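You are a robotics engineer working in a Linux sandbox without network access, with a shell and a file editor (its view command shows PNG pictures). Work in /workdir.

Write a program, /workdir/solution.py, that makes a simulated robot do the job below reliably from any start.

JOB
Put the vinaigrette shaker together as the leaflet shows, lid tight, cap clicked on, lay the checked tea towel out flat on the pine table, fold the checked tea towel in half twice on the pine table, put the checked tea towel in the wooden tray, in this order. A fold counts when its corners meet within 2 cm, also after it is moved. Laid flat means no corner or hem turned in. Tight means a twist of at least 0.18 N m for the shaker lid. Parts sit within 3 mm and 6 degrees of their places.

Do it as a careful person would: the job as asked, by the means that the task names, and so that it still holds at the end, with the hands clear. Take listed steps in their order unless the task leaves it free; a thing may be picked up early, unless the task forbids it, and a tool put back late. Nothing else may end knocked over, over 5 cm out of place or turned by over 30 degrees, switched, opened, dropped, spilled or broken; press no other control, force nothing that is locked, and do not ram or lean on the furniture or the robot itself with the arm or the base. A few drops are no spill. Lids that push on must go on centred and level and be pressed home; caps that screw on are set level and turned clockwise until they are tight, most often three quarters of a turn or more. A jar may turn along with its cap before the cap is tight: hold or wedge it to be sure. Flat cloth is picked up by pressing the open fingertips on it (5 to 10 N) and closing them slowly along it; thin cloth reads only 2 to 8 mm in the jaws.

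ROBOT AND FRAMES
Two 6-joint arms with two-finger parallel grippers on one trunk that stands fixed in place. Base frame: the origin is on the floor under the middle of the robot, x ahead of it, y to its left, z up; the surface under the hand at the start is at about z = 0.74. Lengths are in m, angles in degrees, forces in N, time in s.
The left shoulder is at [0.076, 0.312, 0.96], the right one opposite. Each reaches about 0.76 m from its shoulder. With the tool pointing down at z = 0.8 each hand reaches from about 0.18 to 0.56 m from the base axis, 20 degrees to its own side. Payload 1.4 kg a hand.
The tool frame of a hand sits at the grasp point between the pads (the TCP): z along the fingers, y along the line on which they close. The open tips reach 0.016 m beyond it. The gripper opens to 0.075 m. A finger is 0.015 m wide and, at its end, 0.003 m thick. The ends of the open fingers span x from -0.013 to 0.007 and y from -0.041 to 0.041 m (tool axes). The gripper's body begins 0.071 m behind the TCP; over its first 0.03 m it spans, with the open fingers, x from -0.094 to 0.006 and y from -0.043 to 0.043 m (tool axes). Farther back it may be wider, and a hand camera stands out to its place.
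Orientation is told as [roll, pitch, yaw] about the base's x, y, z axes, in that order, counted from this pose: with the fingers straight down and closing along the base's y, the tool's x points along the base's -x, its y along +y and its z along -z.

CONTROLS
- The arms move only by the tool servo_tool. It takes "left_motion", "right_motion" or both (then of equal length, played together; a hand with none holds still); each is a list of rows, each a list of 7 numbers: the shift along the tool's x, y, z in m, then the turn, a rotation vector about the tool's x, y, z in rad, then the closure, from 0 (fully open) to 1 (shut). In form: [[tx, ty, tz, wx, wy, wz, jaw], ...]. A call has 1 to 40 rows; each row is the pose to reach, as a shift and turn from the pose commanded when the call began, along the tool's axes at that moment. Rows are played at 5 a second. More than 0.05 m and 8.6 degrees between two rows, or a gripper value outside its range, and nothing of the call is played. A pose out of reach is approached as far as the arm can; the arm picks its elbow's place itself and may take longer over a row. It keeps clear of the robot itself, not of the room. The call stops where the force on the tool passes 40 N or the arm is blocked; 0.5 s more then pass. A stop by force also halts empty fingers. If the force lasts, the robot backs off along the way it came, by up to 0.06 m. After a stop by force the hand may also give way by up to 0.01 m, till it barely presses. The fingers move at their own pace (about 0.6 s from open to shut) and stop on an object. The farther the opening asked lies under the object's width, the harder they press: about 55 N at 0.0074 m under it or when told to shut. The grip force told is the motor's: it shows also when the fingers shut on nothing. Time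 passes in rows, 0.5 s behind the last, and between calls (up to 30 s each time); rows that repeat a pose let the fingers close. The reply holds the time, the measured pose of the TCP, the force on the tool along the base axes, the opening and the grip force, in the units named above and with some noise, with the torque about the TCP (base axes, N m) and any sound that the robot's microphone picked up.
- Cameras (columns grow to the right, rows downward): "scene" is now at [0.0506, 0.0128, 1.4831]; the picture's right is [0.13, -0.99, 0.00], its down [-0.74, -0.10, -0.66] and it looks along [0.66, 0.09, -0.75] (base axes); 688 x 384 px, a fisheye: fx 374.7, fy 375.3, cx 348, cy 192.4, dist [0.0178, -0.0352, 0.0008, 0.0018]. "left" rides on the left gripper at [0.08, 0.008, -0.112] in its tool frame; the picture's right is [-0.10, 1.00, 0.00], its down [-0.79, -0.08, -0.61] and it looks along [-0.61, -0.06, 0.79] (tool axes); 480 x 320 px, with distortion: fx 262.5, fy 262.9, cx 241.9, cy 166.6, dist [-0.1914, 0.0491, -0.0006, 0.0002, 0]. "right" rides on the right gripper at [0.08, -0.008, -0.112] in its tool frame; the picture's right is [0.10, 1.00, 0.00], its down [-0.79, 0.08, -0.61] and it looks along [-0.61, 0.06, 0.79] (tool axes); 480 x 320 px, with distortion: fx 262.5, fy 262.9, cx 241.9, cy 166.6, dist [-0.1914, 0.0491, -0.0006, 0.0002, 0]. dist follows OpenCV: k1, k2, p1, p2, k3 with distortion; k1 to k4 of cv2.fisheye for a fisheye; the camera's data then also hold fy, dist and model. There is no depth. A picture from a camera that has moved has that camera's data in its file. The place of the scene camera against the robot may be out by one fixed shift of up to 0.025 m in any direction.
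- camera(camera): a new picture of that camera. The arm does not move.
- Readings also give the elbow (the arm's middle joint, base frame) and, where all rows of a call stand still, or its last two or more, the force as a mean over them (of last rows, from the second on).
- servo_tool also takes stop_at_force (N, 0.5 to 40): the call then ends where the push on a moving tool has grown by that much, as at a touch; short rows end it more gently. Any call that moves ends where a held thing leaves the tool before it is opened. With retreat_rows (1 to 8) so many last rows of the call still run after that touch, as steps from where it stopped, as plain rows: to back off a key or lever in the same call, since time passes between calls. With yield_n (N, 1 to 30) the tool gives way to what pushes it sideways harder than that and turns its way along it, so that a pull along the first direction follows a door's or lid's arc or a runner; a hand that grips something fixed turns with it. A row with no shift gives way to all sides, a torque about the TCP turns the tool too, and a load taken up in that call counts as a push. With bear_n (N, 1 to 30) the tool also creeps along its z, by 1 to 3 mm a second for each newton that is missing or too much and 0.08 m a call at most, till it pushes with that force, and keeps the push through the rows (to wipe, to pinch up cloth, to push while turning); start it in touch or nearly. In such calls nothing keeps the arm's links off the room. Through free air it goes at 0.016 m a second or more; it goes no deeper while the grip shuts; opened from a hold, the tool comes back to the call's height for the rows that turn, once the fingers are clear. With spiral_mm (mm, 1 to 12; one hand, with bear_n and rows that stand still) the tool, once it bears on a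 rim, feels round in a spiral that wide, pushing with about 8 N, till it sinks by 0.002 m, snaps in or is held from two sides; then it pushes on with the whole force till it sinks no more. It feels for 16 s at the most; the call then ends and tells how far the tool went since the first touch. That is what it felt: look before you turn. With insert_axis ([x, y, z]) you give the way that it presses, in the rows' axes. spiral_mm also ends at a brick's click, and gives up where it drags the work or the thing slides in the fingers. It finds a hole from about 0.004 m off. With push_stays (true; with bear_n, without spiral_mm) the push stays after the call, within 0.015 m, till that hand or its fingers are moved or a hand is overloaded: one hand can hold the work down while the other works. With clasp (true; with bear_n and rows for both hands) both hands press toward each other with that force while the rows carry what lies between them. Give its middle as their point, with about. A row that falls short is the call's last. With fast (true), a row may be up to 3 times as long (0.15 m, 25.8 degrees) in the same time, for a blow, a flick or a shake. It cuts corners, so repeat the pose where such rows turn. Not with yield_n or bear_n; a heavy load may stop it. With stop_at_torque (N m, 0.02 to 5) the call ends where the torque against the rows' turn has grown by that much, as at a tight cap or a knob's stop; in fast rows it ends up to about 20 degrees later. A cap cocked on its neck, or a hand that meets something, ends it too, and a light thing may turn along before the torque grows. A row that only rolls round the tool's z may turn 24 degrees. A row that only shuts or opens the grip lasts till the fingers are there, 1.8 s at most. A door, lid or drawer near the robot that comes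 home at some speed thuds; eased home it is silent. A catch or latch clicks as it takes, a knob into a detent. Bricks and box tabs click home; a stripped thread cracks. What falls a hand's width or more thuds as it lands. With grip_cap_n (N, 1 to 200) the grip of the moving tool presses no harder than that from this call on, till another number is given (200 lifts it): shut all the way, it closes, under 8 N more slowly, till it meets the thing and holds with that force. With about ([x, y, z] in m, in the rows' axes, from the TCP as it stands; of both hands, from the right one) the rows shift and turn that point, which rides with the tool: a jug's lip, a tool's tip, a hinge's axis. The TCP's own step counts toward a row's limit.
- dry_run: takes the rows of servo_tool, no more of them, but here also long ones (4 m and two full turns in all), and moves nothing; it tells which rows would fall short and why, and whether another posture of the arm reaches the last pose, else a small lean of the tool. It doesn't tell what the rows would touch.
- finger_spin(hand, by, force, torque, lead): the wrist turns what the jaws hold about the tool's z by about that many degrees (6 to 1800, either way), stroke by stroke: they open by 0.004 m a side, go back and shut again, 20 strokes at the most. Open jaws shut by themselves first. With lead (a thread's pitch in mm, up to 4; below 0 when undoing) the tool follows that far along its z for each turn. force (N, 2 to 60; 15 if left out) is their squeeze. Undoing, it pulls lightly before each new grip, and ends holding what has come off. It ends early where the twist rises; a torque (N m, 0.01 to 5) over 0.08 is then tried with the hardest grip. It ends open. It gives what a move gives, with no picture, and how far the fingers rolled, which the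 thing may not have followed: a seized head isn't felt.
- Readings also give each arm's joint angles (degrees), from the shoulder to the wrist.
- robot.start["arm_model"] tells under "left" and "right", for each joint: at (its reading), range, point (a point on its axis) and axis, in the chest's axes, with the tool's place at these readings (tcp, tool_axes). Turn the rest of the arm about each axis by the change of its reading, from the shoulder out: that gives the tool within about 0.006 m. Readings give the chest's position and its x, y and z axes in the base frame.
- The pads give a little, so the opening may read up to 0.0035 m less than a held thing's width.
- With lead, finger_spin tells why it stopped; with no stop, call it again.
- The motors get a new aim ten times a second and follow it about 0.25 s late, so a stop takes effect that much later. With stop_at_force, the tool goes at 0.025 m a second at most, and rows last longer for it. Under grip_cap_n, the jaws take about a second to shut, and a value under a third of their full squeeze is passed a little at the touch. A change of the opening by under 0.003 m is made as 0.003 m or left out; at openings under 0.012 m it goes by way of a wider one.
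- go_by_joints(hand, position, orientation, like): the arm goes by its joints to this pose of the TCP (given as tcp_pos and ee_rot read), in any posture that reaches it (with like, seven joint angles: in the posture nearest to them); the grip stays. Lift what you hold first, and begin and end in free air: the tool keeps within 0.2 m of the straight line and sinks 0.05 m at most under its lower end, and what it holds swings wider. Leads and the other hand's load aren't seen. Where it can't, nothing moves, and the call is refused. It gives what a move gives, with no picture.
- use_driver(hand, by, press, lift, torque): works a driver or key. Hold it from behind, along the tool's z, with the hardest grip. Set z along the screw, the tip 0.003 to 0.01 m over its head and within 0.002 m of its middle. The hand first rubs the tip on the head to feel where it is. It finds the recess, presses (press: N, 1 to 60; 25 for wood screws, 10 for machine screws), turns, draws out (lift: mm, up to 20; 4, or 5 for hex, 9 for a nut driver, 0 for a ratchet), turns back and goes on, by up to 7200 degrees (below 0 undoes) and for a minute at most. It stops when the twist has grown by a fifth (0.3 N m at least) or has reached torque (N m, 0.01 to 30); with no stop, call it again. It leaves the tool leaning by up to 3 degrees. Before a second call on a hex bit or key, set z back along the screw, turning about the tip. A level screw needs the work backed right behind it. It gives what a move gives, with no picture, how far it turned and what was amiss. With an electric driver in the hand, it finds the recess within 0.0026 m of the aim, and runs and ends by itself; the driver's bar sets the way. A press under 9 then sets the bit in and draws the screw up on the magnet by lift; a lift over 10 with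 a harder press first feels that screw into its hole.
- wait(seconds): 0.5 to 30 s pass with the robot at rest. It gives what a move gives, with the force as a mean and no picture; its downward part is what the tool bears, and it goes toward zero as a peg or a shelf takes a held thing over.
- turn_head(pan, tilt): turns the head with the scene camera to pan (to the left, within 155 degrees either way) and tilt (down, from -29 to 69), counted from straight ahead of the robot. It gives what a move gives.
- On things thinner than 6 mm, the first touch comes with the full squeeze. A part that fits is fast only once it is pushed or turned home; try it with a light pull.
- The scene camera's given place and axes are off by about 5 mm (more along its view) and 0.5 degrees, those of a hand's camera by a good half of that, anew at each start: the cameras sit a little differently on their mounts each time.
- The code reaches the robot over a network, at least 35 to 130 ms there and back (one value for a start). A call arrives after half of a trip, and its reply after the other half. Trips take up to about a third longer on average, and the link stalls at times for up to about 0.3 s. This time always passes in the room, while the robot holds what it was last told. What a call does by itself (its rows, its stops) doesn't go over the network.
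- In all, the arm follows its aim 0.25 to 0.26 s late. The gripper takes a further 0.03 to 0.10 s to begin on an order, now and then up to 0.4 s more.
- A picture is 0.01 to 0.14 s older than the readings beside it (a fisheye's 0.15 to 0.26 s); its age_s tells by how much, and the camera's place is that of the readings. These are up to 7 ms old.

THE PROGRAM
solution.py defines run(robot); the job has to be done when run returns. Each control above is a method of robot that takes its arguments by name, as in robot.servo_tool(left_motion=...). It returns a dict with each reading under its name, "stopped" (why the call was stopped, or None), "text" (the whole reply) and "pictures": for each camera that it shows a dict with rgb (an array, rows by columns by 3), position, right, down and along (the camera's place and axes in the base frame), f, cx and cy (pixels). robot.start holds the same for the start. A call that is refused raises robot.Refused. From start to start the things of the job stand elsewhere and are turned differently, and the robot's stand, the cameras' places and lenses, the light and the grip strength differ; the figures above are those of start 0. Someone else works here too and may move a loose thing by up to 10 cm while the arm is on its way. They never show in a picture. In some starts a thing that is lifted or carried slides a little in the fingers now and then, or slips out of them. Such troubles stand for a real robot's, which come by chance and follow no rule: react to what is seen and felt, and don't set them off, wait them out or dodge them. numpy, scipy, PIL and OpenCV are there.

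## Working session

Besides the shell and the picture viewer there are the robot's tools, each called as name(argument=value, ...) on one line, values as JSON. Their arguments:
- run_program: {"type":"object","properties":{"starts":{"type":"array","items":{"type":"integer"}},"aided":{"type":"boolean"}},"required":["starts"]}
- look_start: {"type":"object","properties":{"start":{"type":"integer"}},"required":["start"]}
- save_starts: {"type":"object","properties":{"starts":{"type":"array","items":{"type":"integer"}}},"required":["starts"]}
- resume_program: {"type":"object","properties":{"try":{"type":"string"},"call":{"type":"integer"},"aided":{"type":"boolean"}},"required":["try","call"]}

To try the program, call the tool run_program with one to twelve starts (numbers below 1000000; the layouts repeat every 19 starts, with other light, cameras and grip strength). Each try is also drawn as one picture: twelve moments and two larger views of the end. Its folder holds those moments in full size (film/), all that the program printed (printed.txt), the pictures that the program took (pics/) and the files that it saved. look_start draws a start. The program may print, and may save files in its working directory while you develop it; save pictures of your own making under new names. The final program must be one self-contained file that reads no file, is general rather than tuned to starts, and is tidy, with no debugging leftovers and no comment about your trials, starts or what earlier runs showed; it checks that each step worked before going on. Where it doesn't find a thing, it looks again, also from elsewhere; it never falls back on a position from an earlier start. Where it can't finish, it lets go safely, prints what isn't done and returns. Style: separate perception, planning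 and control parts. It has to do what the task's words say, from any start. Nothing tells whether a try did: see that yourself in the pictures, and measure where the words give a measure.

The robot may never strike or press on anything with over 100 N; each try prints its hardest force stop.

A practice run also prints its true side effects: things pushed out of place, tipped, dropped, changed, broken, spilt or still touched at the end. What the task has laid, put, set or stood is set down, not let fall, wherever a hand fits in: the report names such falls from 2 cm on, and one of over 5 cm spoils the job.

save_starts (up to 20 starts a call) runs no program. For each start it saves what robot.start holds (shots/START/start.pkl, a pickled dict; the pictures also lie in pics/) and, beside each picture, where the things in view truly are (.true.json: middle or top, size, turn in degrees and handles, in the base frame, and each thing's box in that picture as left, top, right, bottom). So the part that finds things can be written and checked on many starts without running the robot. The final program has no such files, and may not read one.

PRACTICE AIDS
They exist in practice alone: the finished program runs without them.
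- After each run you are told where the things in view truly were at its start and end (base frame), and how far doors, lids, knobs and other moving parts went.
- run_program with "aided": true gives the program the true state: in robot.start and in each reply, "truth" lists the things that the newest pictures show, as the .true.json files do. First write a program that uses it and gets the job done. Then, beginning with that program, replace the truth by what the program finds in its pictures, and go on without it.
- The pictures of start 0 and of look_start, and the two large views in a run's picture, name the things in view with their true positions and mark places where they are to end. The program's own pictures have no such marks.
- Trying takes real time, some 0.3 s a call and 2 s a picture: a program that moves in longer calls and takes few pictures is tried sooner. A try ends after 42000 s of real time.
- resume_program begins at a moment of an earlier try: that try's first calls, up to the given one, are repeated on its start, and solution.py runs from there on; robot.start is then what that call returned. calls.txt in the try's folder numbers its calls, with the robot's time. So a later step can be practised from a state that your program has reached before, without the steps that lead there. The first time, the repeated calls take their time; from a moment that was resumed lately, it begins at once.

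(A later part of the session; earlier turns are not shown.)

View /workdir/view/a.png

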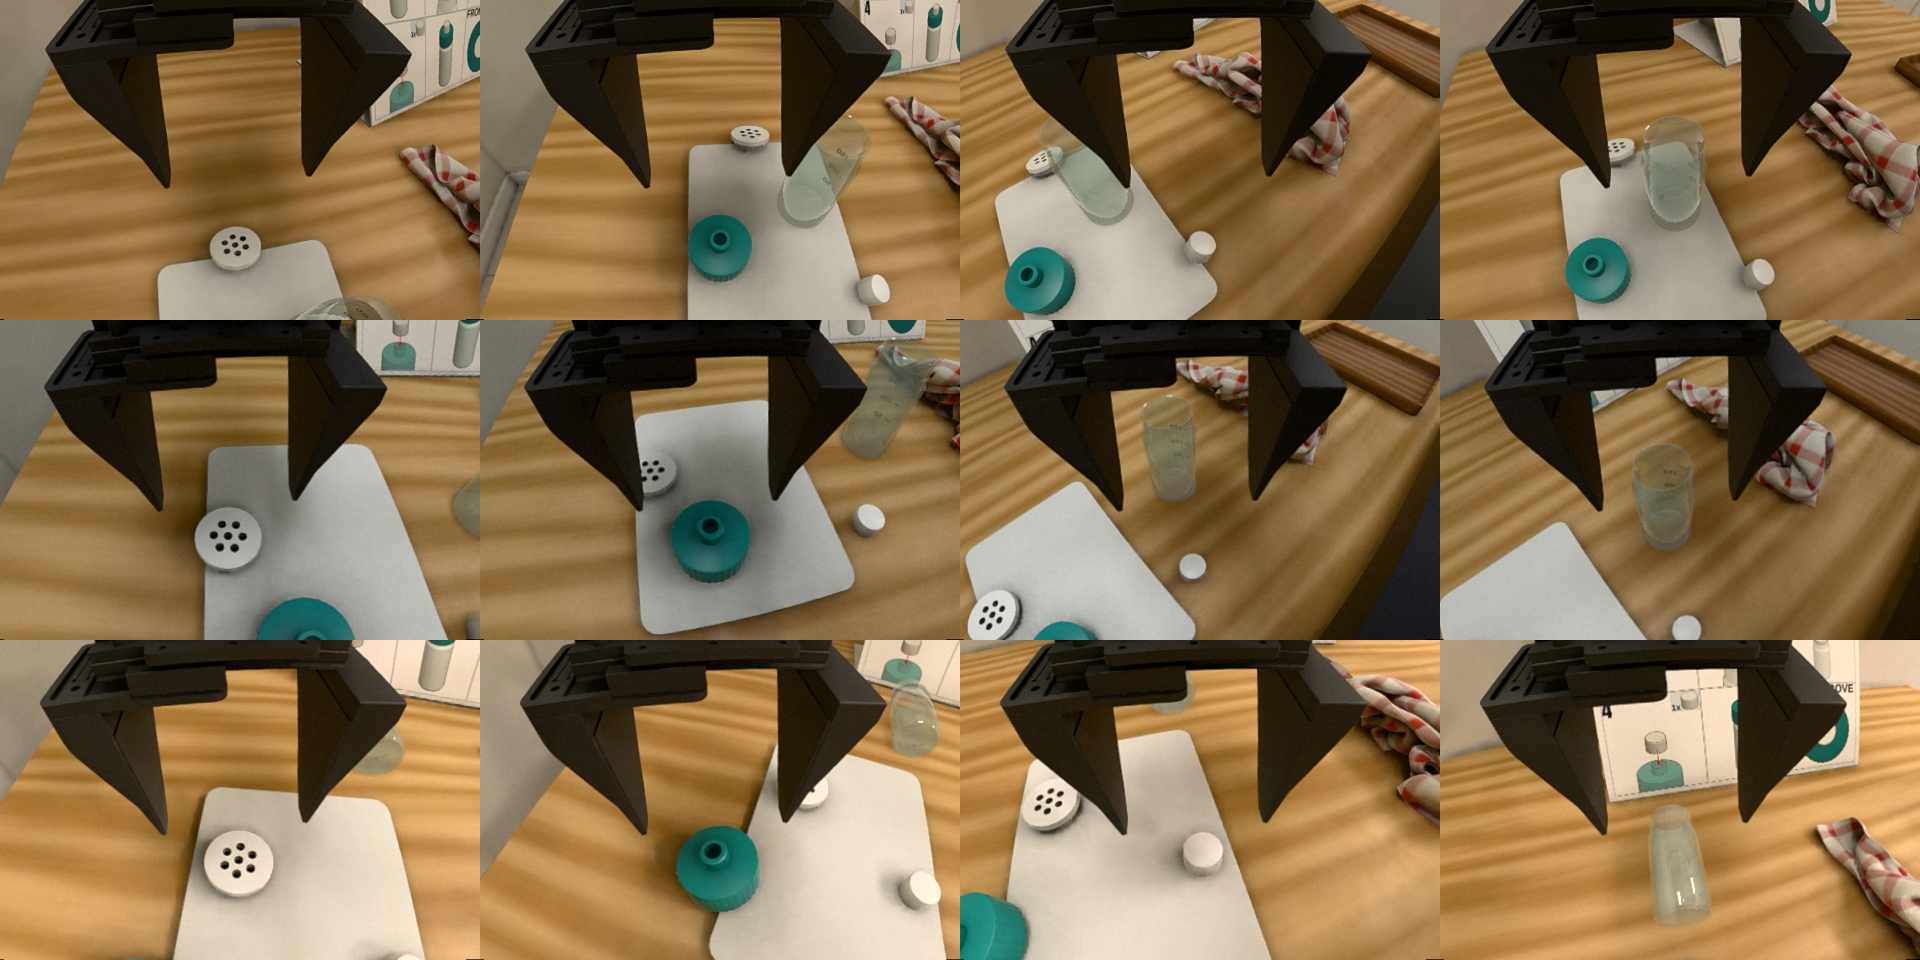

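```bash
cd /workdir/dev; cat > c3.py <<'E'
from env import *
def replay(name,h='left',n0=0):
    L=load_log(name); ch=Chain(1 if h=='left' else -1); cmd=None; out=[]
    rd=lambda r: Pose(vec(r[h+'_tcp_pos']),Rotation.from_euler('xyz',r[h+'_ee_rot'],degrees=True).as_matrix()@FINGERS_DOWN)
    for i,(n,a,r) in enumerate(L['calls']):
        if n!='servo_tool' or h+'_motion' not in a: continue
        rows=np.array(a[h+'_motion'])
        if cmd is None: cmd=rd(r); continue
        c0=ch.inverse(cmd); cmd=cmd.then(Pose(rows[-1,:3],rotation(np.degrees(rows[-1,3:6])))); out.append((i+1,len(rows),ch.inverse(cmd),ch.inverse(rd(r)),r['time']))
    return out
if __name__=='__main__':
  for name in ('014_start22','014_start24'):
    o=replay(name)
    for a,b in zip(o[6:],o[7:]): print(b[0],b[1],round(b[4]-a[4],1),'dc',(b[2]-a[2]).round(2),'dq',(b[3]-a[3]).round(2),'z',(b[2]-b[3]).round(2))
E
python c3.py | head -26
```

```text
28 19 5.5 dc [-50.88  32.56   6.89 -29.8    1.41 -13.44] dq [-51.17  30.04   6.94 -29.44   0.72 -12.76] z [-0.05  2.07  0.57 -0.73  0.73 -0.96]
29 3 1.2 dc [ 0.94 -2.88 -2.52 -0.36  0.18  0.18] dq [ 0.31 -0.22 -0.87 -0.41  0.37  0.01] z [ 0.58 -0.59 -1.07 -0.68  0.54 -0.79]
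30 3 1.2 dc [ 0.07  2.8   2.45  0.48 -1.68  0.03] dq [ 0.05  0.18  1.33 -0.21 -0.27 -0.05] z [ 0.61  2.02  0.05  0.01 -0.87 -0.72]
31 3 1.2 dc [-0.15 -0.35 -1.77  1.27  0.17  0.03] dq [-0.03 -0.04 -0.58  0.52 -0.01  0.07] z [ 0.49  1.71 -1.15  0.76 -0.69 -0.76]
32 3 1.1 dc [ 0.16 -0.04  0.22 -1.79  0.06  0.02] dq [ 0.06  0.09 -0.07 -0.43 -0.01 -0.04] z [ 0.59  1.58 -0.86 -0.61 -0.62 -0.7 ]
34 14 3.5 dc [-10.3  -16.16  19.9   -2.55   0.89  -0.27] dq [ -9.81 -16.16  18.66  -2.81   0.12  -0.41] z [ 0.09  1.59  0.38 -0.34  0.15 -0.56]
35 3 1.2 dc [ 0.67 -2.18  0.23  1.58  0.01  1.3 ] dq [ 0.23 -0.38  0.54  0.25 -0.01  0.23] z [ 0.53 -0.21  0.07  1.    0.17  0.51]
36 3 1.2 dc [-0.1   2.21 -1.52 -0.02 -0.01 -0.24] dq [ 0.03  0.18 -0.01 -0.08  0.01 -0.07] z [ 0.4   1.81 -1.44  1.06  0.15  0.33]
37 3 1.2 dc [-0.04 -0.34 -0.   -0.04  0.01 -0.07] dq [-0.09 -0.1   0.03 -0.02 -0.    0.01] z [ 0.45  1.57 -1.47  1.05  0.16  0.25]
38 3 1.2 dc [-0.07  0.4   0.   -0.02 -0.   -0.06] dq [ 0.06  0.06 -0.03  0.07 -0.    0.06] z [ 0.33  1.91 -1.44  0.96  0.16  0.13]
40 14 3.5 dc [-31.57   3.08 -18.93  15.59  -0.81  -1.4 ] dq [-31.7    2.69 -19.83  16.81  -0.36  -0.9 ] z [ 0.46  2.3  -0.54 -0.26 -0.3  -0.37]
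41 3 1.2 dc [ 0.11  0.34 -1.38  1.45  0.62  0.2 ] dq [ 0.    0.4  -0.01  0.2   0.1   0.  ] z [ 0.57  2.23 -1.9   0.98  0.22 -0.17]
42 3 1.2 dc [ 0.07 -0.45 -0.01 -0.02 -0.    0.12] dq [ 0.02  0.08 -0.1   0.02  0.2   0.01] z [ 0.62  1.71 -1.81  0.95  0.02 -0.06]
43 3 1.1 dc [ 0.07 -2.13 -0.03 -0.05 -0.27  0.09] dq [ 0.01 -0.58 -0.09 -0.02 -0.    0.01] z [ 0.68  0.16 -1.75  0.92 -0.25  0.01]
44 3 1.2 dc [-0.01  2.58  0.03 -0.03  0.01  0.06] dq [-0.04  0.16  0.09 -0.05  0.   -0.04] z [ 0.71  2.58 -1.81  0.94 -0.24  0.12]
46 8 2.3 dc [  2.29  12.92 -17.63   5.22   0.31   0.77] dq [  1.75  12.87 -18.83   6.27  -0.02   0.35] z [ 1.25  2.63 -0.61 -0.11  0.09  0.53]
47 3 1.2 dc [ 0.32 -2.83 -1.44  1.46 -0.31 -1.22] dq [ 0.18 -0.06 -0.22  0.27  0.01 -0.12] z [ 1.39 -0.14 -1.83  1.08 -0.23 -0.56]
48 3 1.2 dc [ 0.12 -0.    0.23 -0.02  0.01  0.35] dq [ 0.18 -0.09  0.04 -0.06  0.   -0.02] z [ 1.34 -0.06 -1.64  1.11 -0.22 -0.19]
50 4 1.5 dc [  0.1   -1.12 -10.07  10.96   0.29  -0.25] dq [ 0.08 -1.85 -8.86 10.51 -0.01  0.08] z [ 1.36  0.67 -2.85  1.56  0.07 -0.52]
51 17 4.0 dc [ 90.9  -28.89  25.94  -5.85  -2.73  16.98] dq [ 92.45 -27.62  22.27  -3.51  -2.76  16.86] z [-0.2  -0.6   0.82 -0.78  0.1  -0.39]
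28 20 5.8 dc [-48.34  41.07  -6.59 -22.54   3.44 -17.8 ] dq [-48.49  40.24  -8.23 -21.85   3.25 -16.74] z [-0.54  1.51  1.1  -0.32  0.29 -0.18]
29 3 1.2 dc [ 0.66 -0.34 -0.02 -0.37  1.02  0.29] dq [ 0.24 -0.    0.08 -0.24  0.81  0.04] z [-0.12  1.18  1.   -0.45  0.5   0.06]
30 3 1.2 dc [ 0.39 -0.11 -0.01 -0.17  0.17 -0.5 ] dq [ 0.17 -0.01 -0.03 -0.34  0.22 -0.33] z [ 0.1   1.08  1.03 -0.27  0.45 -0.11]
31 3 1.2 dc [ 0.26 -0.09 -0.01  1.75 -0.03  0.21] dq [ 0.09  0.02 -0.02  0.31  0.09 -0.11] z [0.27 0.97 1.04 1.17 0.33 0.21]
32 3 1.3 dc [-0.   -0.08 -0.   -1.64  0.05  0.03] dq [ 0.26  0.01 -0.   -0.21 -0.09  0.06] z [ 0.    0.88  1.04 -0.26  0.47  0.18]
34 15 3.7 dc [ 14.56 -16.08  22.11  -5.79  -0.02   1.25] dq [ 14.17 -16.82  22.33  -5.9    0.21   0.17] z [ 0.38  1.63  0.83 -0.15  0.23  1.25]
```

```bash
cd /workdir/dev; cat > x2.py <<'E'
def body(robot):
    rig=Rig(robot); park(rig); L=rig.left; ch=L.chain
    def send(qs):
        o=ch.forward(L.aim).inverse(); rows=[]
        for q in qs:
            p=o.then(ch.forward(q)); rows.append(vec(p.p,np.radians(rotvec_of(p.R)),0).tolist())
        r=rig.call('servo_tool',left_motion=rows); L.aim=qs[-1]; return vec(r['time'],L.aim,L.q)
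    P=reaching(L,vec(0.38,0.2,0.93)); rig.follow({L:[P]}); q0=L.joints_for(P); pl=ch.play(q0); keep('pl',pl)
    send([L.aim+(q0-2.5*pl-L.aim)*k/4 for k in (1,2,3,4)]); D=[]
    for s in list(np.arange(-2.25,2.51,0.25))+list(np.arange(2.25,-2.51,-0.25)): D.append(send([q0+s*pl]*2))
    keep('sweep',np.array(D)); D=[]
    rng=np.random.default_rng(0)
    for kind in range(4):
        for k in range(6):
            t=q0+rng.normal(size=6)*0.5
            if kind==0: qs=[t+pl*a*(-1)**i for i,a in enumerate(np.linspace(1.8,0.6,12))]+[t]*2
            if kind==1: qs=[t+pl*a*(-1)**i for i,a in enumerate(np.linspace(1.6,0.7,7)) for _ in (0,1)]+[t]*2
            if kind==2: qs=[t+pl*a*(-1)**i for i,a in enumerate(np.linspace(2.4,1.0,8))]+[t]*2
            if kind==3: qs=[t-pl*2]*2+[t+pl*a for a in (-1,0,0.5,0.8,1,1,1)]
            send([t+rng.choice([-1,1],6)*2*pl]*2); r=send(qs); D.append(vec(kind,t,r[7:]))
    keep('dither',np.array(D))
E
python build.py x2.py
```

```text
(no output)
```

run_program(starts=[21,36])

```text
start 21: the program ran to its end; ended at 49 s after 44 calls; force stops 0; side effects: none; picture: runs/015_start21/film.png
truly, at the start (base frame, m): vinaigrette shaker middle [0.562, 0.237, 0.768], turned 83.0 degrees; strainer insert middle [0.364, 0.342, 0.754], turned 13.0 degrees; shaker lid middle [0.264, 0.346, 0.766], turned -23.0 degrees; spout cap middle [0.333, 0.216, 0.755], turned -74.0 degrees; checked tea towel middle [0.435, -0.066, 0.766], its own corners [[0.465, -0.124, 0.741], [0.314, -0.036, 0.741], [0.35, -0.122, 0.741], [0.614, -0.011, 0.741]], 16% lying open; pine table top [0.535, -0.05, 0.74], turned -90.0 degrees; linen tray top [0.325, -0.364, 0.745], turned -98.0 degrees; prep board middle [0.36, 0.299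, 0.743], turned -93.0 degrees; wooden tray middle [0.325, -0.364, 0.755], turned -98.0 degrees
truly, at the end (base frame, m): vinaigrette shaker middle [0.562, 0.237, 0.768], turned 83.0 degrees; strainer insert middle [0.364, 0.342, 0.754], turned 13.0 degrees; shaker lid middle [0.264, 0.346, 0.766], turned -23.0 degrees; spout cap middle [0.333, 0.216, 0.755], turned -74.0 degrees; checked tea towel middle [0.435, -0.066, 0.766], its own corners [[0.465, -0.124, 0.741], [0.314, -0.036, 0.741], [0.35, -0.122, 0.741], [0.614, -0.011, 0.741]], 16% lying open; pine table top [0.535, -0.05, 0.74], turned -90.0 degrees; linen tray top [0.325, -0.364, 0.745], turned -98.0 degrees; prep board middle [0.36, 0.299, 0.743], turned -93.0 degrees; wooden tray middle [0.325, -0.364, 0.755], turned -98.0 degrees; shaker leaflet middle [0.773, -0.004, 0.873], turned -89.0 degrees
[43] k (most recent call last):
  File "solution.py", line 871, in debug_run
    try: body(robot)
         ~~~~^^^^^^^
  File "solution.py", line 895, in body
    send([t+rng.choice([-1,1],6)*2*pl]*2); r=send(qs); D.append(vec(kind,t,r[7:]))
    ~~~~^^^^^^^^^^^^^^^^^^^^^^^^^^^^^^^^^
  File "solution.py", line 882, in send
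    r=rig.call('servo_tool',left_motion=rows); L.aim=qs[-1]; return vec(r['time'],L.aim,L.q)
  File "solution.py", line 620, in call
    self.reply = getattr(self.robot, name)(**arguments)
                 ~~~~~~~~~~~~~~~~~~~~~~~~~^^^^^^^^^^^^^
  File "solution.py", line 839, in f
    r = getattr(s.robot, name)(**a); s.note(r)
           ~~~~~~~~~~~~^^
Refused: row 1 steps farther than a row can; nothing moved

real 29 calls 43

start 36: the program ran to its end; ended at 49 s after 44 calls; force stops 0; side effects: none; picture: runs/015_start36/film.png
truly, at the start (base frame, m): vinaigrette shaker middle [0.412, 0.078, 0.767], turned -9.0 degrees; strainer insert middle [0.419, 0.279, 0.754], turned 81.0 degrees; shaker lid middle [0.32, 0.309, 0.766], turned -132.0 degrees; spout cap middle [0.344, 0.199, 0.755], turned 171.0 degrees; checked tea towel middle [0.355, -0.07, 0.765], its own corners [[0.375, -0.129, 0.741], [0.243, -0.02, 0.741], [0.276, -0.127, 0.746], [0.555, -0.071, 0.741]], 18% lying open; pine table top [0.535, -0.1, 0.74], turned -90.0 degrees; linen tray top [0.349, -0.45, 0.745], turned -76.0 degrees; prep board middle [0.355, 0.25, 0.743], turned -90.0 degrees; wooden tray middle [0.349, -0.45, 0.755], turned -76.0 degrees
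truly, at the end (base frame, m): vinaigrette shaker middle [0.412, 0.078, 0.767], turned -9.0 degrees; strainer insert middle [0.419, 0.279, 0.754], turned 81.0 degrees; shaker lid middle [0.32, 0.309, 0.766], turned -132.0 degrees; spout cap middle [0.344, 0.199, 0.755], turned 171.0 degrees; checked tea towel middle [0.355, -0.07, 0.765], its own corners [[0.375, -0.129, 0.741], [0.243, -0.02, 0.741], [0.276, -0.127, 0.746], [0.555, -0.071, 0.741]], 18% lying open; pine table top [0.535, -0.1, 0.74], turned -90.0 degrees; linen tray top [0.349, -0.45, 0.745], turned -76.0 degrees; prep board middle [0.355, 0.25, 0.743], turned -90.0 degrees; wooden tray middle [0.349, -0.45, 0.755], turned -76.0 degrees; shaker leaflet middle [0.74, 0.009, 0.873], turned -97.0 degrees
[43] k (most recent call last):
  File "solution.py", line 871, in debug_run
    try: body(robot)
         ~~~~^^^^^^^
  File "solution.py", line 895, in body
    send([t+rng.choice([-1,1],6)*2*pl]*2); r=send(qs); D.append(vec(kind,t,r[7:]))
    ~~~~^^^^^^^^^^^^^^^^^^^^^^^^^^^^^^^^^
  File "solution.py", line 882, in send
    r=rig.call('servo_tool',left_motion=rows); L.aim=qs[-1]; return vec(r['time'],L.aim,L.q)
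  File "solution.py", line 620, in call
    self.reply = getattr(self.robot, name)(**arguments)
                 ~~~~~~~~~~~~~~~~~~~~~~~~~^^^^^^^^^^^^^
  File "solution.py", line 839, in f
    r = getattr(s.robot, name)(**a); s.note(r)
           ~~~~~~~~~~~~^^
Refused: row 1 steps farther than a row can; nothing moved

real 30 calls 43
```

```bash
cd /workdir/dev; cat > c4.py <<'E'
from env import *
ims=[]
for s in (21,36):
    d={n:a[0] for c,n,a in load_log(f'015_start{s}')['data']}; D=d['sweep']; print(d['pl'])
    for j in range(6):
        im=np.full((300,300,3),255,np.uint8); c=D[:,1+j]; q=D[:,7+j]; m=c.mean(); k=140/(2.6*d['pl'][j])
        P=np.c_[150+(c-m)*k,150-(q-m)*k].astype(np.int32); cv2.line(im,(0,300),(300,0),(200,200,200)); cv2.polylines(im,[P],False,(0,0,255))
        for p in P: cv2.circle(im,tuple(map(int,p)),2,(255,0,0),-1)
        ims.append(im)
    z=D[:,1:7]-D[:,7:]; print('up',z[12:20].mean(0),z[12:20].std(0),'\ndown',z[-8:].mean(0),z[-8:].std(0))
    X=d['dither']
    for kind in range(4): e=(X[:,7:]-X[:,1:7])[X[:,0]==kind]; print(kind,e.mean(0).round(2),e.std(0).round(2))
show(ims,6)
E
python c4.py
```

```text
[0.42  1.254 0.88  0.85  0.7   0.8  ]
up [0.794 1.106 1.255 0.417 0.659 1.204] [0.056 0.093 0.146 0.074 0.104 0.083] 
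down [-0.214 -1.748 -0.657 -0.764 -1.123 -0.553] [0.058 0.138 0.173 0.134 0.072 0.13 ]Traceback (most recent call last):
  File "/workdir/dev/c4.py", line 11, in <module>
    X=d['dither']
      ~^^^^^^^^^^
KeyError: 'dither'
```

View /workdir/view/a.png

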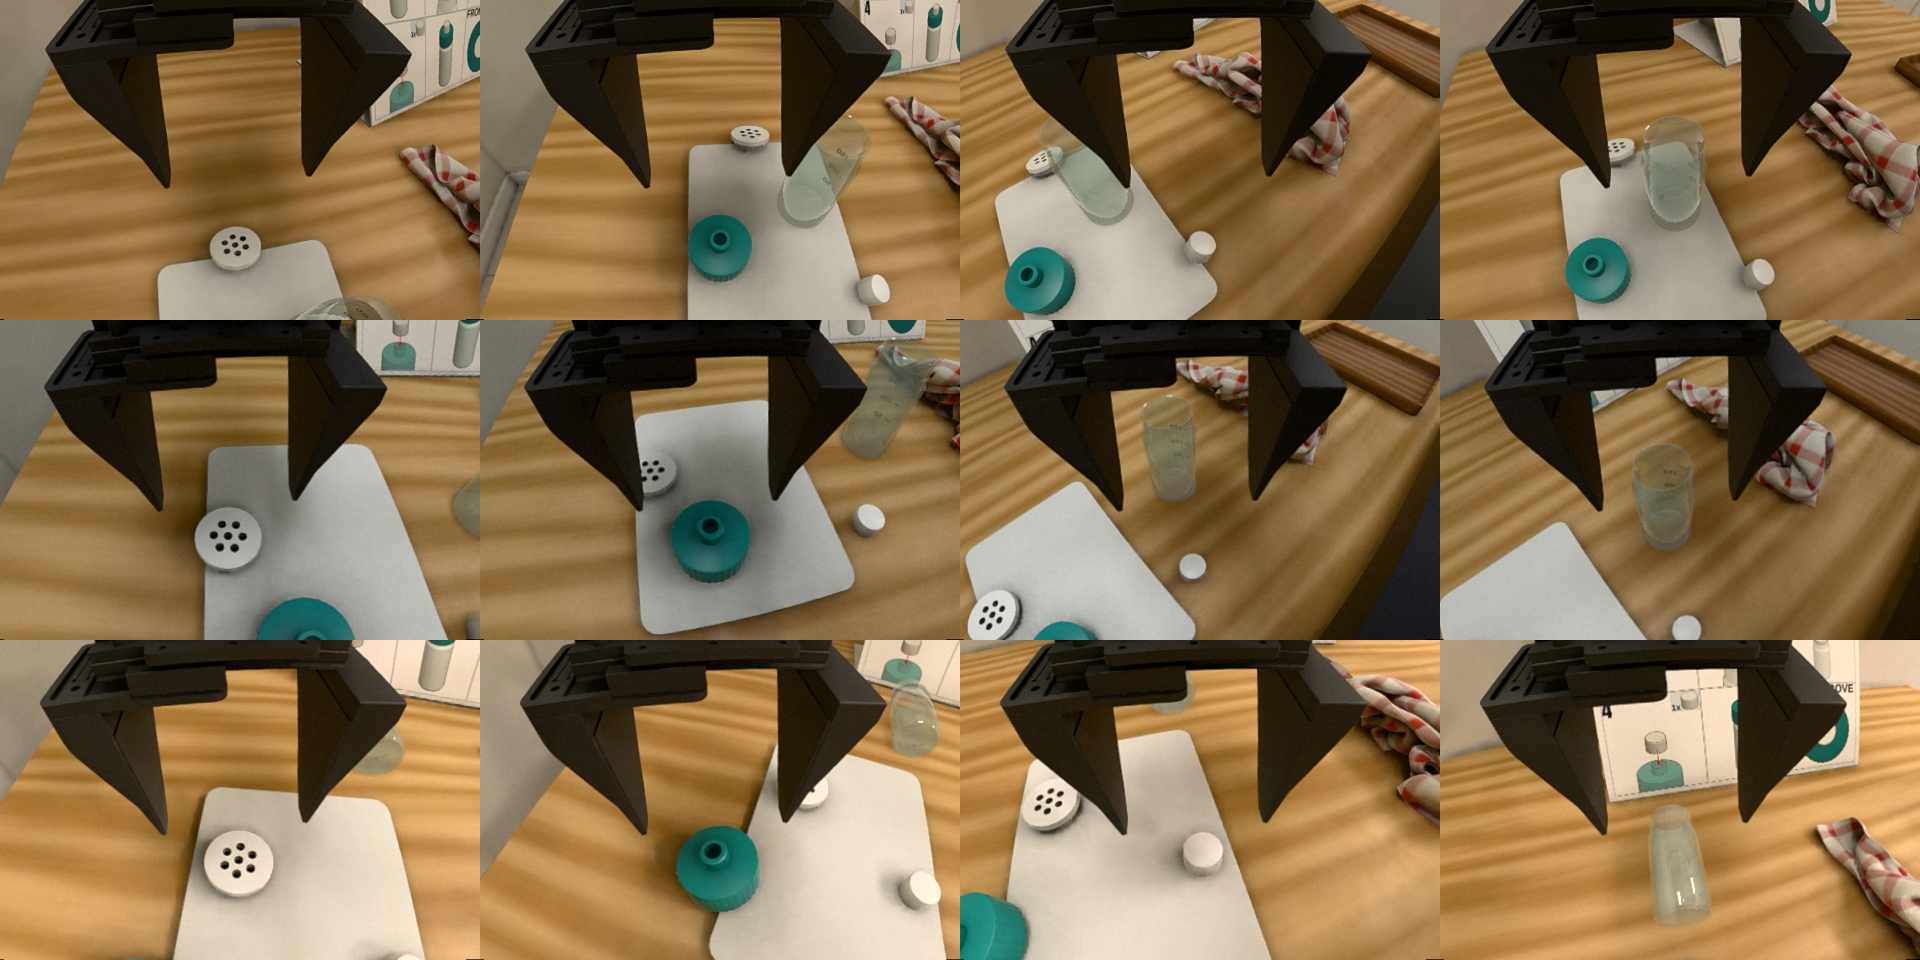

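```bash
cd /workdir/dev; python - <<'E'
s=open('x2.py').read()
s=s.replace("rng=np.random.default_rng(0)","rng=np.random.default_rng(0); pl=pl*vec(1,1,-1,1,-1,1)").replace("send([t+rng.choice([-1,1],6)*2*pl]*2)","u=t+rng.choice([-1,1],6)*2*pl; send([L.aim+(u-L.aim)*k/3 for k in (1,2,3,3)]); qs=[(u+qs[0])/2]+qs").replace("if kind==3: qs=[t-pl*2]*2","if kind==3: qs=[t-pl*2]*3")
open('x2.py','w').write(s)
E
python build.py x2.py; sed -i 's/015_start/016_start/; s/(21,36)/(21,)/' c4.py
```

```text
(no output)
```

run_program(starts=[21])

```text
start 21: the program ran to its end; ended at 161 s after 91 calls; force stops 0; side effects: none; picture: runs/016_start21/film.png
truly, at the start (base frame, m): vinaigrette shaker middle [0.562, 0.237, 0.768], turned 83.0 degrees; strainer insert middle [0.364, 0.342, 0.754], turned 13.0 degrees; shaker lid middle [0.264, 0.346, 0.766], turned -23.0 degrees; spout cap middle [0.333, 0.216, 0.755], turned -74.0 degrees; checked tea towel middle [0.435, -0.066, 0.766], its own corners [[0.465, -0.124, 0.741], [0.314, -0.036, 0.741], [0.35, -0.122, 0.741], [0.614, -0.011, 0.741]], 16% lying open; pine table top [0.535, -0.05, 0.74], turned -90.0 degrees; linen tray top [0.325, -0.364, 0.745], turned -98.0 degrees; prep board middle [0.36, 0.299, 0.743], turned -93.0 degrees; wooden tray middle [0.325, -0.364, 0.755], turned -98.0 degrees
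truly, at the end (base frame, m): vinaigrette shaker middle [0.562, 0.237, 0.768], turned 83.0 degrees; strainer insert middle [0.364, 0.342, 0.754], turned 13.0 degrees; shaker lid middle [0.264, 0.346, 0.766], turned -23.0 degrees; spout cap middle [0.333, 0.216, 0.755], turned -74.0 degrees; checked tea towel middle [0.435, -0.066, 0.766], its own corners [[0.465, -0.124, 0.741], [0.314, -0.036, 0.741], [0.35, -0.122, 0.741], [0.614, -0.011, 0.741]], 16% lying open; pine table top [0.535, -0.05, 0.74], turned -90.0 degrees; linen tray top [0.325, -0.364, 0.745], turned -98.0 degrees; prep board middle [0.36, 0.299, 0.743], turned -93.0 degrees; wooden tray middle [0.325, -0.364, 0.755], turned -98.0 degrees; shaker leaflet middle [0.773, -0.004, 0.873], turned -89.0 degrees
real 106 calls 91
```

```bash
cd /workdir/dev; python c4.py
```

```text
[0.42  1.254 0.88  0.85  0.7   0.8  ]
up [0.858 1.051 1.213 0.299 0.802 1.33 ] [0.088 0.165 0.18  0.123 0.098 0.101] 
down [-0.08  -1.778 -0.74  -0.813 -1.071 -0.607] [0.053 0.153 0.173 0.118 0.083 0.14 ]
0 [-0.34  0.66 -0.37  0.19  0.15 -0.23] [0.15 0.49 0.26 0.28 0.33 0.36]
1 [-0.39  0.18 -0.1   0.06 -0.01 -0.22] [0.12 0.09 0.16 0.11 0.18 0.07]
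2 [-0.35  0.51 -0.08  0.03 -0.09 -0.08] [0.1  0.25 0.13 0.07 0.25 0.23]
3 [-0.35  0.1   0.09  0.25  0.29 -0.42] [0.11 0.11 0.2  0.16 0.15 0.12]
```

View /workdir/view/a.png

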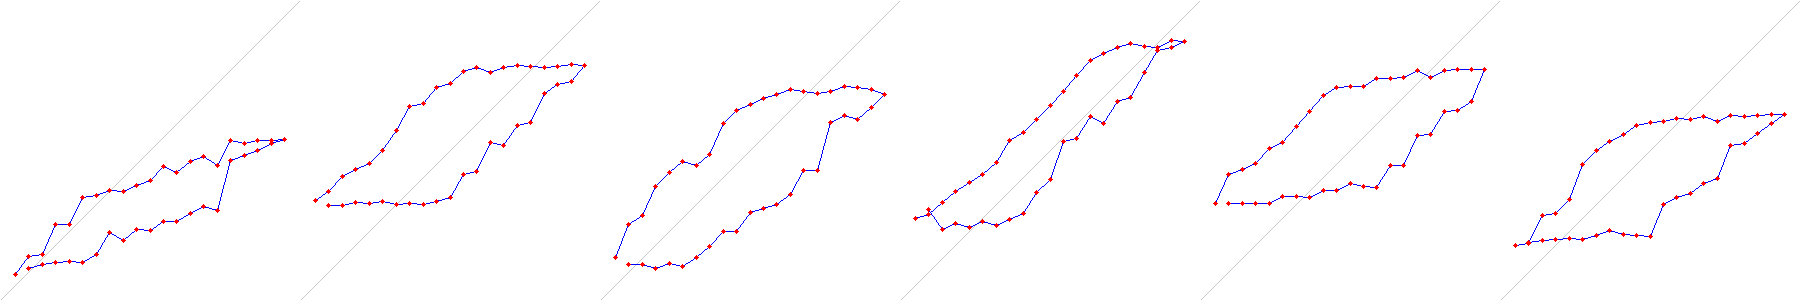

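```bash
cd /workdir/dev; python - <<'E'
from env import *
L=load_log('016_start21'); h='right'; ch=Chain(-1); X=[]
for n,a,r in L['calls'][50:]:
    P=Pose(vec(r[h+'_tcp_pos']),Rotation.from_euler('xyz',r[h+'_ee_rot'],degrees=True).as_matrix()@FINGERS_DOWN)
    j=vec(r[h+'_joint angles'])[[0,1,3,4,5,6]]; s=-1; q=vec(-s*j[0],j[1],j[2],j[3],s*(j[4]-90),-s*j[5])
    X.append(vec(ch.inverse(P),q,P.p*1000,r[h+'_ee_rot'],ch.forward(q).p*1000))
X=np.array(X); print(np.diff(X,axis=0).std(0)/1.41); print(X.mean(0))
L=load_log('014_start22'); a=L['views'][3]; print(a.rated_pose, [c[2] for c in L['calls'] if c[0]=='camera'][2].keys())
E
```

```text
[0.008 0.02  0.019 0.02  0.013 0.016 0.    0.019 0.015 0.015 0.015 0.011 0.022 0.011 0.021 0.011 0.021 0.015 0.066 0.084 0.078]
[ -54.407   -5.866  105.135   70.951    2.619  -14.366  -54.4     -5.841  105.141   70.929    2.602  -14.359  198.949 -499.815  998.007    0.085  -10.122  -39.824  198.986 -499.887  997.88 ]
Pose(p=array([ 0.368, -0.051,  1.055]), R=array([[-0.979, -0.193, -0.06 ],
       [-0.184,  0.725,  0.663],
       [-0.084,  0.661, -0.746]])) dict_keys(['stopped', 'text', 'taken', 'truth'])
```

```bash
cd /workdir/dev; python - <<'E'
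from ed import *
cut('40_control.py','    def settle(self','    def grip(','''    def settle(self, goals, within=0.0012, tries=4, way=-UP):
        """Works off what friction has left between the tools and {arm: Pose}.

        Tiny moves stick and slip, so the joints back off and come in again, from the side that
        suits a further move along `way`.
        """
        for attempt in range(tries + 1):
            tracks = {}
            for arm, pose in goals.items():
                wanted, error = arm.joints_for(pose), pose.p - arm.pose.p
                if norm(error - 0.5 * way * (error @ way)) > within or abs(wanted - arm.q).max() > 0.7:
                    run_in = wanted - arm.joints_for(pose.shifted(-0.008 * way))
                    run_in = np.where(run_in < -0.1, -1, 1) * np.maximum(abs(run_in), 0.7)
                    tracks[arm] = [Step(wanted - run_in * share, arm.gap, np.zeros(3))
                                   for share in (1.0, 1.1, 1.1, 0.8, 0.45, 0.15, 0)]
            trace("settle", [round(1000 * norm(pose.p - arm.pose.p), 1) for arm, pose in goals.items()], level=2)  #DBG
            if not tracks or attempt == tries:
                break
            self.play(tracks)

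''')
sub('40_control.py','''    def learn(self, before):
        """After a move through free air, takes in how far the joints really trailed."""
        moved = ((self.q - before) * self.course > 0.15) & (abs(self.course) > 0.99)''','''    def learn(self, run_in):
        """After a move through free air, takes in how far the joints really trailed."""
        moved = (run_in * self.course > 0.5) & (abs(self.course) > 0.99)''')
sub('40_control.py',"            before = {arm: arm.q for arm in tracks}\n","")
sub('40_control.py',"arm.learn(before[arm])","arm.learn(step.q - track[max(len(track) - hold - 5, 0)][2].q)")
E
python - <<'E'
from env import *
def crop(v,c,r,k,rings=()):
    u=v.project(vec(c)); h=r/norm(vec(c)-v.pose.p)*v.focal[0]; k=k/(2*h)
    M=np.array([[-k,0,k*(u[0]+h)],[0,-k,k*(u[1]+h)]]); im=cv2.warpAffine(v.rgb,M,(int(2*h*k),)*2,flags=cv2.INTER_CUBIC)
    return im
ims=[]
L=load_log('014_start22'); V=L['views']; T=V[-1].truth
ims+=[crop(V[-4],T['strainer insert']['centre'],0.035,460),crop(V[-3],T['shaker lid']['centre'],0.04,460),crop(V[-1],T['vinaigrette shaker']['centre'],0.065,460),crop(V[-2],T['vinaigrette shaker']['centre'],0.075,460)]
L=load_log('014_start24'); V=L['views']; T=V[-1].truth
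ims+=[crop(V[-2],T['spout cap']['centre'],0.025,460),crop(V[-1],T['vinaigrette shaker']['centre'],0.065,460)]
L=load_log('014_start25'); V=L['views']; T=V[-1].truth
ims+=[crop(V[-1],T['vinaigrette shaker']['centre'],0.07,460)]
L=load_log('014_start19'); V=L['views']; T=V[-1].truth
ims+=[crop(V[-1],T['vinaigrette shaker']['centre'],0.065,460)]
show(ims,4)
E
```

```text
(no output)
```

View /workdir/view/a.png

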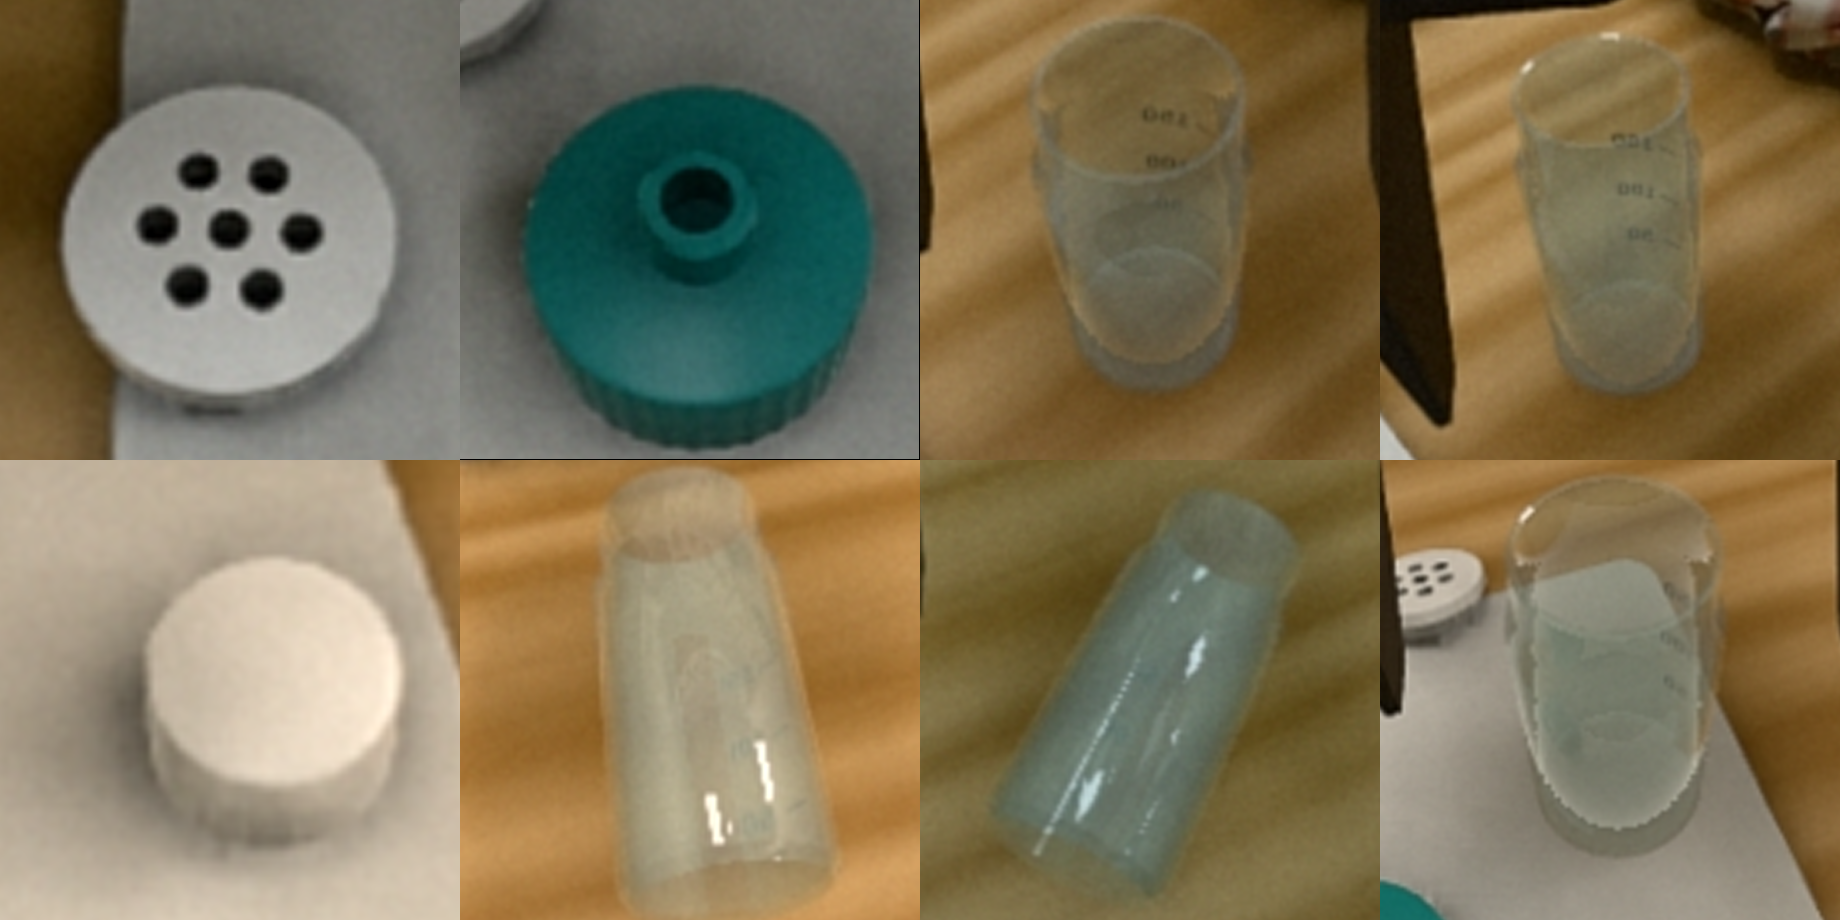

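```bash
cd /workdir/dev; cat > x3.py <<'E'
def body(robot):
    rig,board=restore(robot,BLOB); L=rig.left
    rig.look(); g=vec(board.centre-TRUTH['prep board']['centre'][:2],0)
    def T(n): return vec(TRUTH[n]['centre'])+g
    def rep(*ns):
        rig.look(L); trace(*[(n[-6:],TRUTH[n]['centre'],TRUTH[n]['tilt'],TRUTH[n]['yaw']) for n in ns],'F',L.force,'o',L.opening,level=1)
    B,S,D,C='vinaigrette shaker','strainer insert','shaker lid','spout cap'
    def transit(P,gap=None):
        rig.follow({L:[reaching(L,at_height(L.target.p,0.93),bearing(-L.target.R[:,0])),reaching(L,at_height(P.p,0.93),bearing(-P.R[:,0])),P]},gap=gap)
    def up(h): rig.straight({L:L.target.raised(h)},pace=0.015)
    def pick(p,w,force,yaw=None):
        P=Pose(p,tool_axes(L.outward(p) if yaw is None else yaw)); transit(P.raised(0.035),min(0.075,w+0.025)); rig.look(L)
        rig.straight({L:P.raised(0.005)},pace=0.01); rig.settle({L:P.raised(0.005)}); rig.straight({L:P},least=3)
        trace('at',(L.pose.p-p)*1000); rig.grip([L],0,hold=6,grip_cap_n=force); up(0.04); return P
    def place(p,F,yaw=None):
        P=Pose(p,tool_axes(L.outward(p) if yaw is None else yaw)); transit(P.raised(0.04)); rig.look(L)
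        rig.straight({L:P.raised(0.014)},pace=0.01); rig.settle({L:P.raised(0.014)}); rig.look(L)
        rig.straight({L:P},pace=0.004,free=False); trace('down',(L.pose.p-p)*1000,L.force)
        rig.follow({L:[P]},push=-UP*F,least=4); trace('pressed',(L.pose.p-p)*1000,L.force,rotvec_of(L.pose.R@P.R.T)); return P
    def letgo(w):
        rig.follow({L:[L.pose]},least=3,free=False); rig.grip([L],min(0.075,w+0.02),rows=3); up(0.04)
    pick(T(B)+UP*0.045,0.05,25); rep(B); W=vec(0.34,0.07,0.74) if 0 else vec(0.38,0.11,0.74)
    place(W+UP*0.105,4); letgo(0.06); rep(B)
    top=T(B)+UP*0.06
    pick(T(S)+UP*(0.007-0.005+0.016),0.049,15); rep(S)
    place(top+UP*(0.004-0.005+0.016),5); rep(B,S); letgo(0.049); rep(B,S)
    pick(T(D)+UP*(-0.019+0.020),0.059,40); rep(D); checkpoint('lid',rig,board)
    top=T(B)+UP*0.06; out=L.outward(top)
    P=place(top+UP*(-0.008+0.020),6,out+105); rep(B,S,D); checkpoint('seated',rig,board)
    for stroke in range(3):
        p=L.pose.p; F=(8,20,20)[stroke]
        rig.follow({L:[Pose(p,tool_axes(out+105))]},push=-UP*F,least=4)
        for a in range(105,-105,-35):
            rig.follow({L:[Pose(p,tool_axes(out+a-k)) for k in range(5,36,5)]},push=-UP*F)
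            trace('turn',a-35,(L.pose.p-p)*1000,rotvec_of(L.pose.R@L.target.R.T),L.force,L.torque)
            if abs(L.torque[2])>0.6: break
        rep(B,D)
        rig.follow({L:[L.pose]},least=4,free=False); rig.grip([L],0.075,rows=2); q=L.pose.p; up(0.03); rep(B,D)
        if stroke==2 or a>-70: break
        p=at_height(T(D),q[2])
        rig.follow({L:[Pose(p+UP*0.03,tool_axes(out+k)) for k in range(-100,106,15)]}); P=Pose(p,tool_axes(out+105)); rig.straight({L:P},pace=0.01); rig.settle({L:P}); rig.grip([L],0,hold=6,grip_cap_n=50)
    checkpoint('tight',rig,board)
    pick(T(C)+UP*(-0.0085+0.020),0.027,50); rep(C)
    P=place(T(D)+UP*(0.019-0.012+0.020),8); rep(D,C)
    for F in (15,22,28): rig.follow({L:[P]},push=-UP*F,least=4); trace('cap',(L.pose.p-P.p)*1000,L.force)
    letgo(0.027); rep(B,S,D,C); up(0.02)
E
python build.py x3.py 014_start22 cal
```

```text
resume 014_start22 call 27
```

resume_program(try="014_start22", call=27, aided=true)

```text
start 22: the program ran to its end; ended at 304 s after 132 calls; force stops 3, the hardest at 67 N; side effects: shaker lid is still touched; picture: runs/017_start22/film.png
truly, at the start (base frame, m): vinaigrette shaker middle [0.383, 0.075, 0.8], turned 28.0 degrees; strainer insert middle [0.372, 0.317, 0.754], turned -95.0 degrees; shaker lid middle [0.294, 0.274, 0.766], turned 91.0 degrees; spout cap middle [0.286, 0.131, 0.748], turned -99.0 degrees; checked tea towel middle [0.397, -0.12, 0.766], its own corners [[0.423, -0.182, 0.741], [0.279, -0.088, 0.741], [0.319, -0.183, 0.746], [0.595, -0.111, 0.741]], 15% lying open; pine table top [0.535, -0.1, 0.74], turned -90.0 degrees; linen tray top [0.35, -0.468, 0.745], turned -90.0 degrees; prep board middle [0.355, 0.25, 0.743], turned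 -90.0 degrees; wooden tray middle [0.35, -0.468, 0.755], turned -90.0 degrees
truly, at the end (base frame, m): vinaigrette shaker middle [0.379, 0.079, 0.868], turned -125.0 degrees; shaker lid middle [0.411, 0.052, 0.915], turned -178.0 degrees; spout cap middle [0.229, 0.106, 0.748], turned -102.0 degrees; checked tea towel middle [0.397, -0.12, 0.766], its own corners [[0.423, -0.182, 0.741], [0.279, -0.088, 0.741], [0.319, -0.183, 0.746], [0.595, -0.111, 0.741]], 15% lying open; pine table top [0.535, -0.1, 0.74], turned -90.0 degrees; linen tray top [0.35, -0.468, 0.745], turned -90.0 degrees; prep board middle [0.355, 0.25, 0.743], turned -90.0 degrees; wooden tray middle [0.35, -0.468, 0.755], turned -90.0 degrees; shaker leaflet middle [0.734, -0.072, 0.873], turned -84.0 degrees
real 333 calls 159
```

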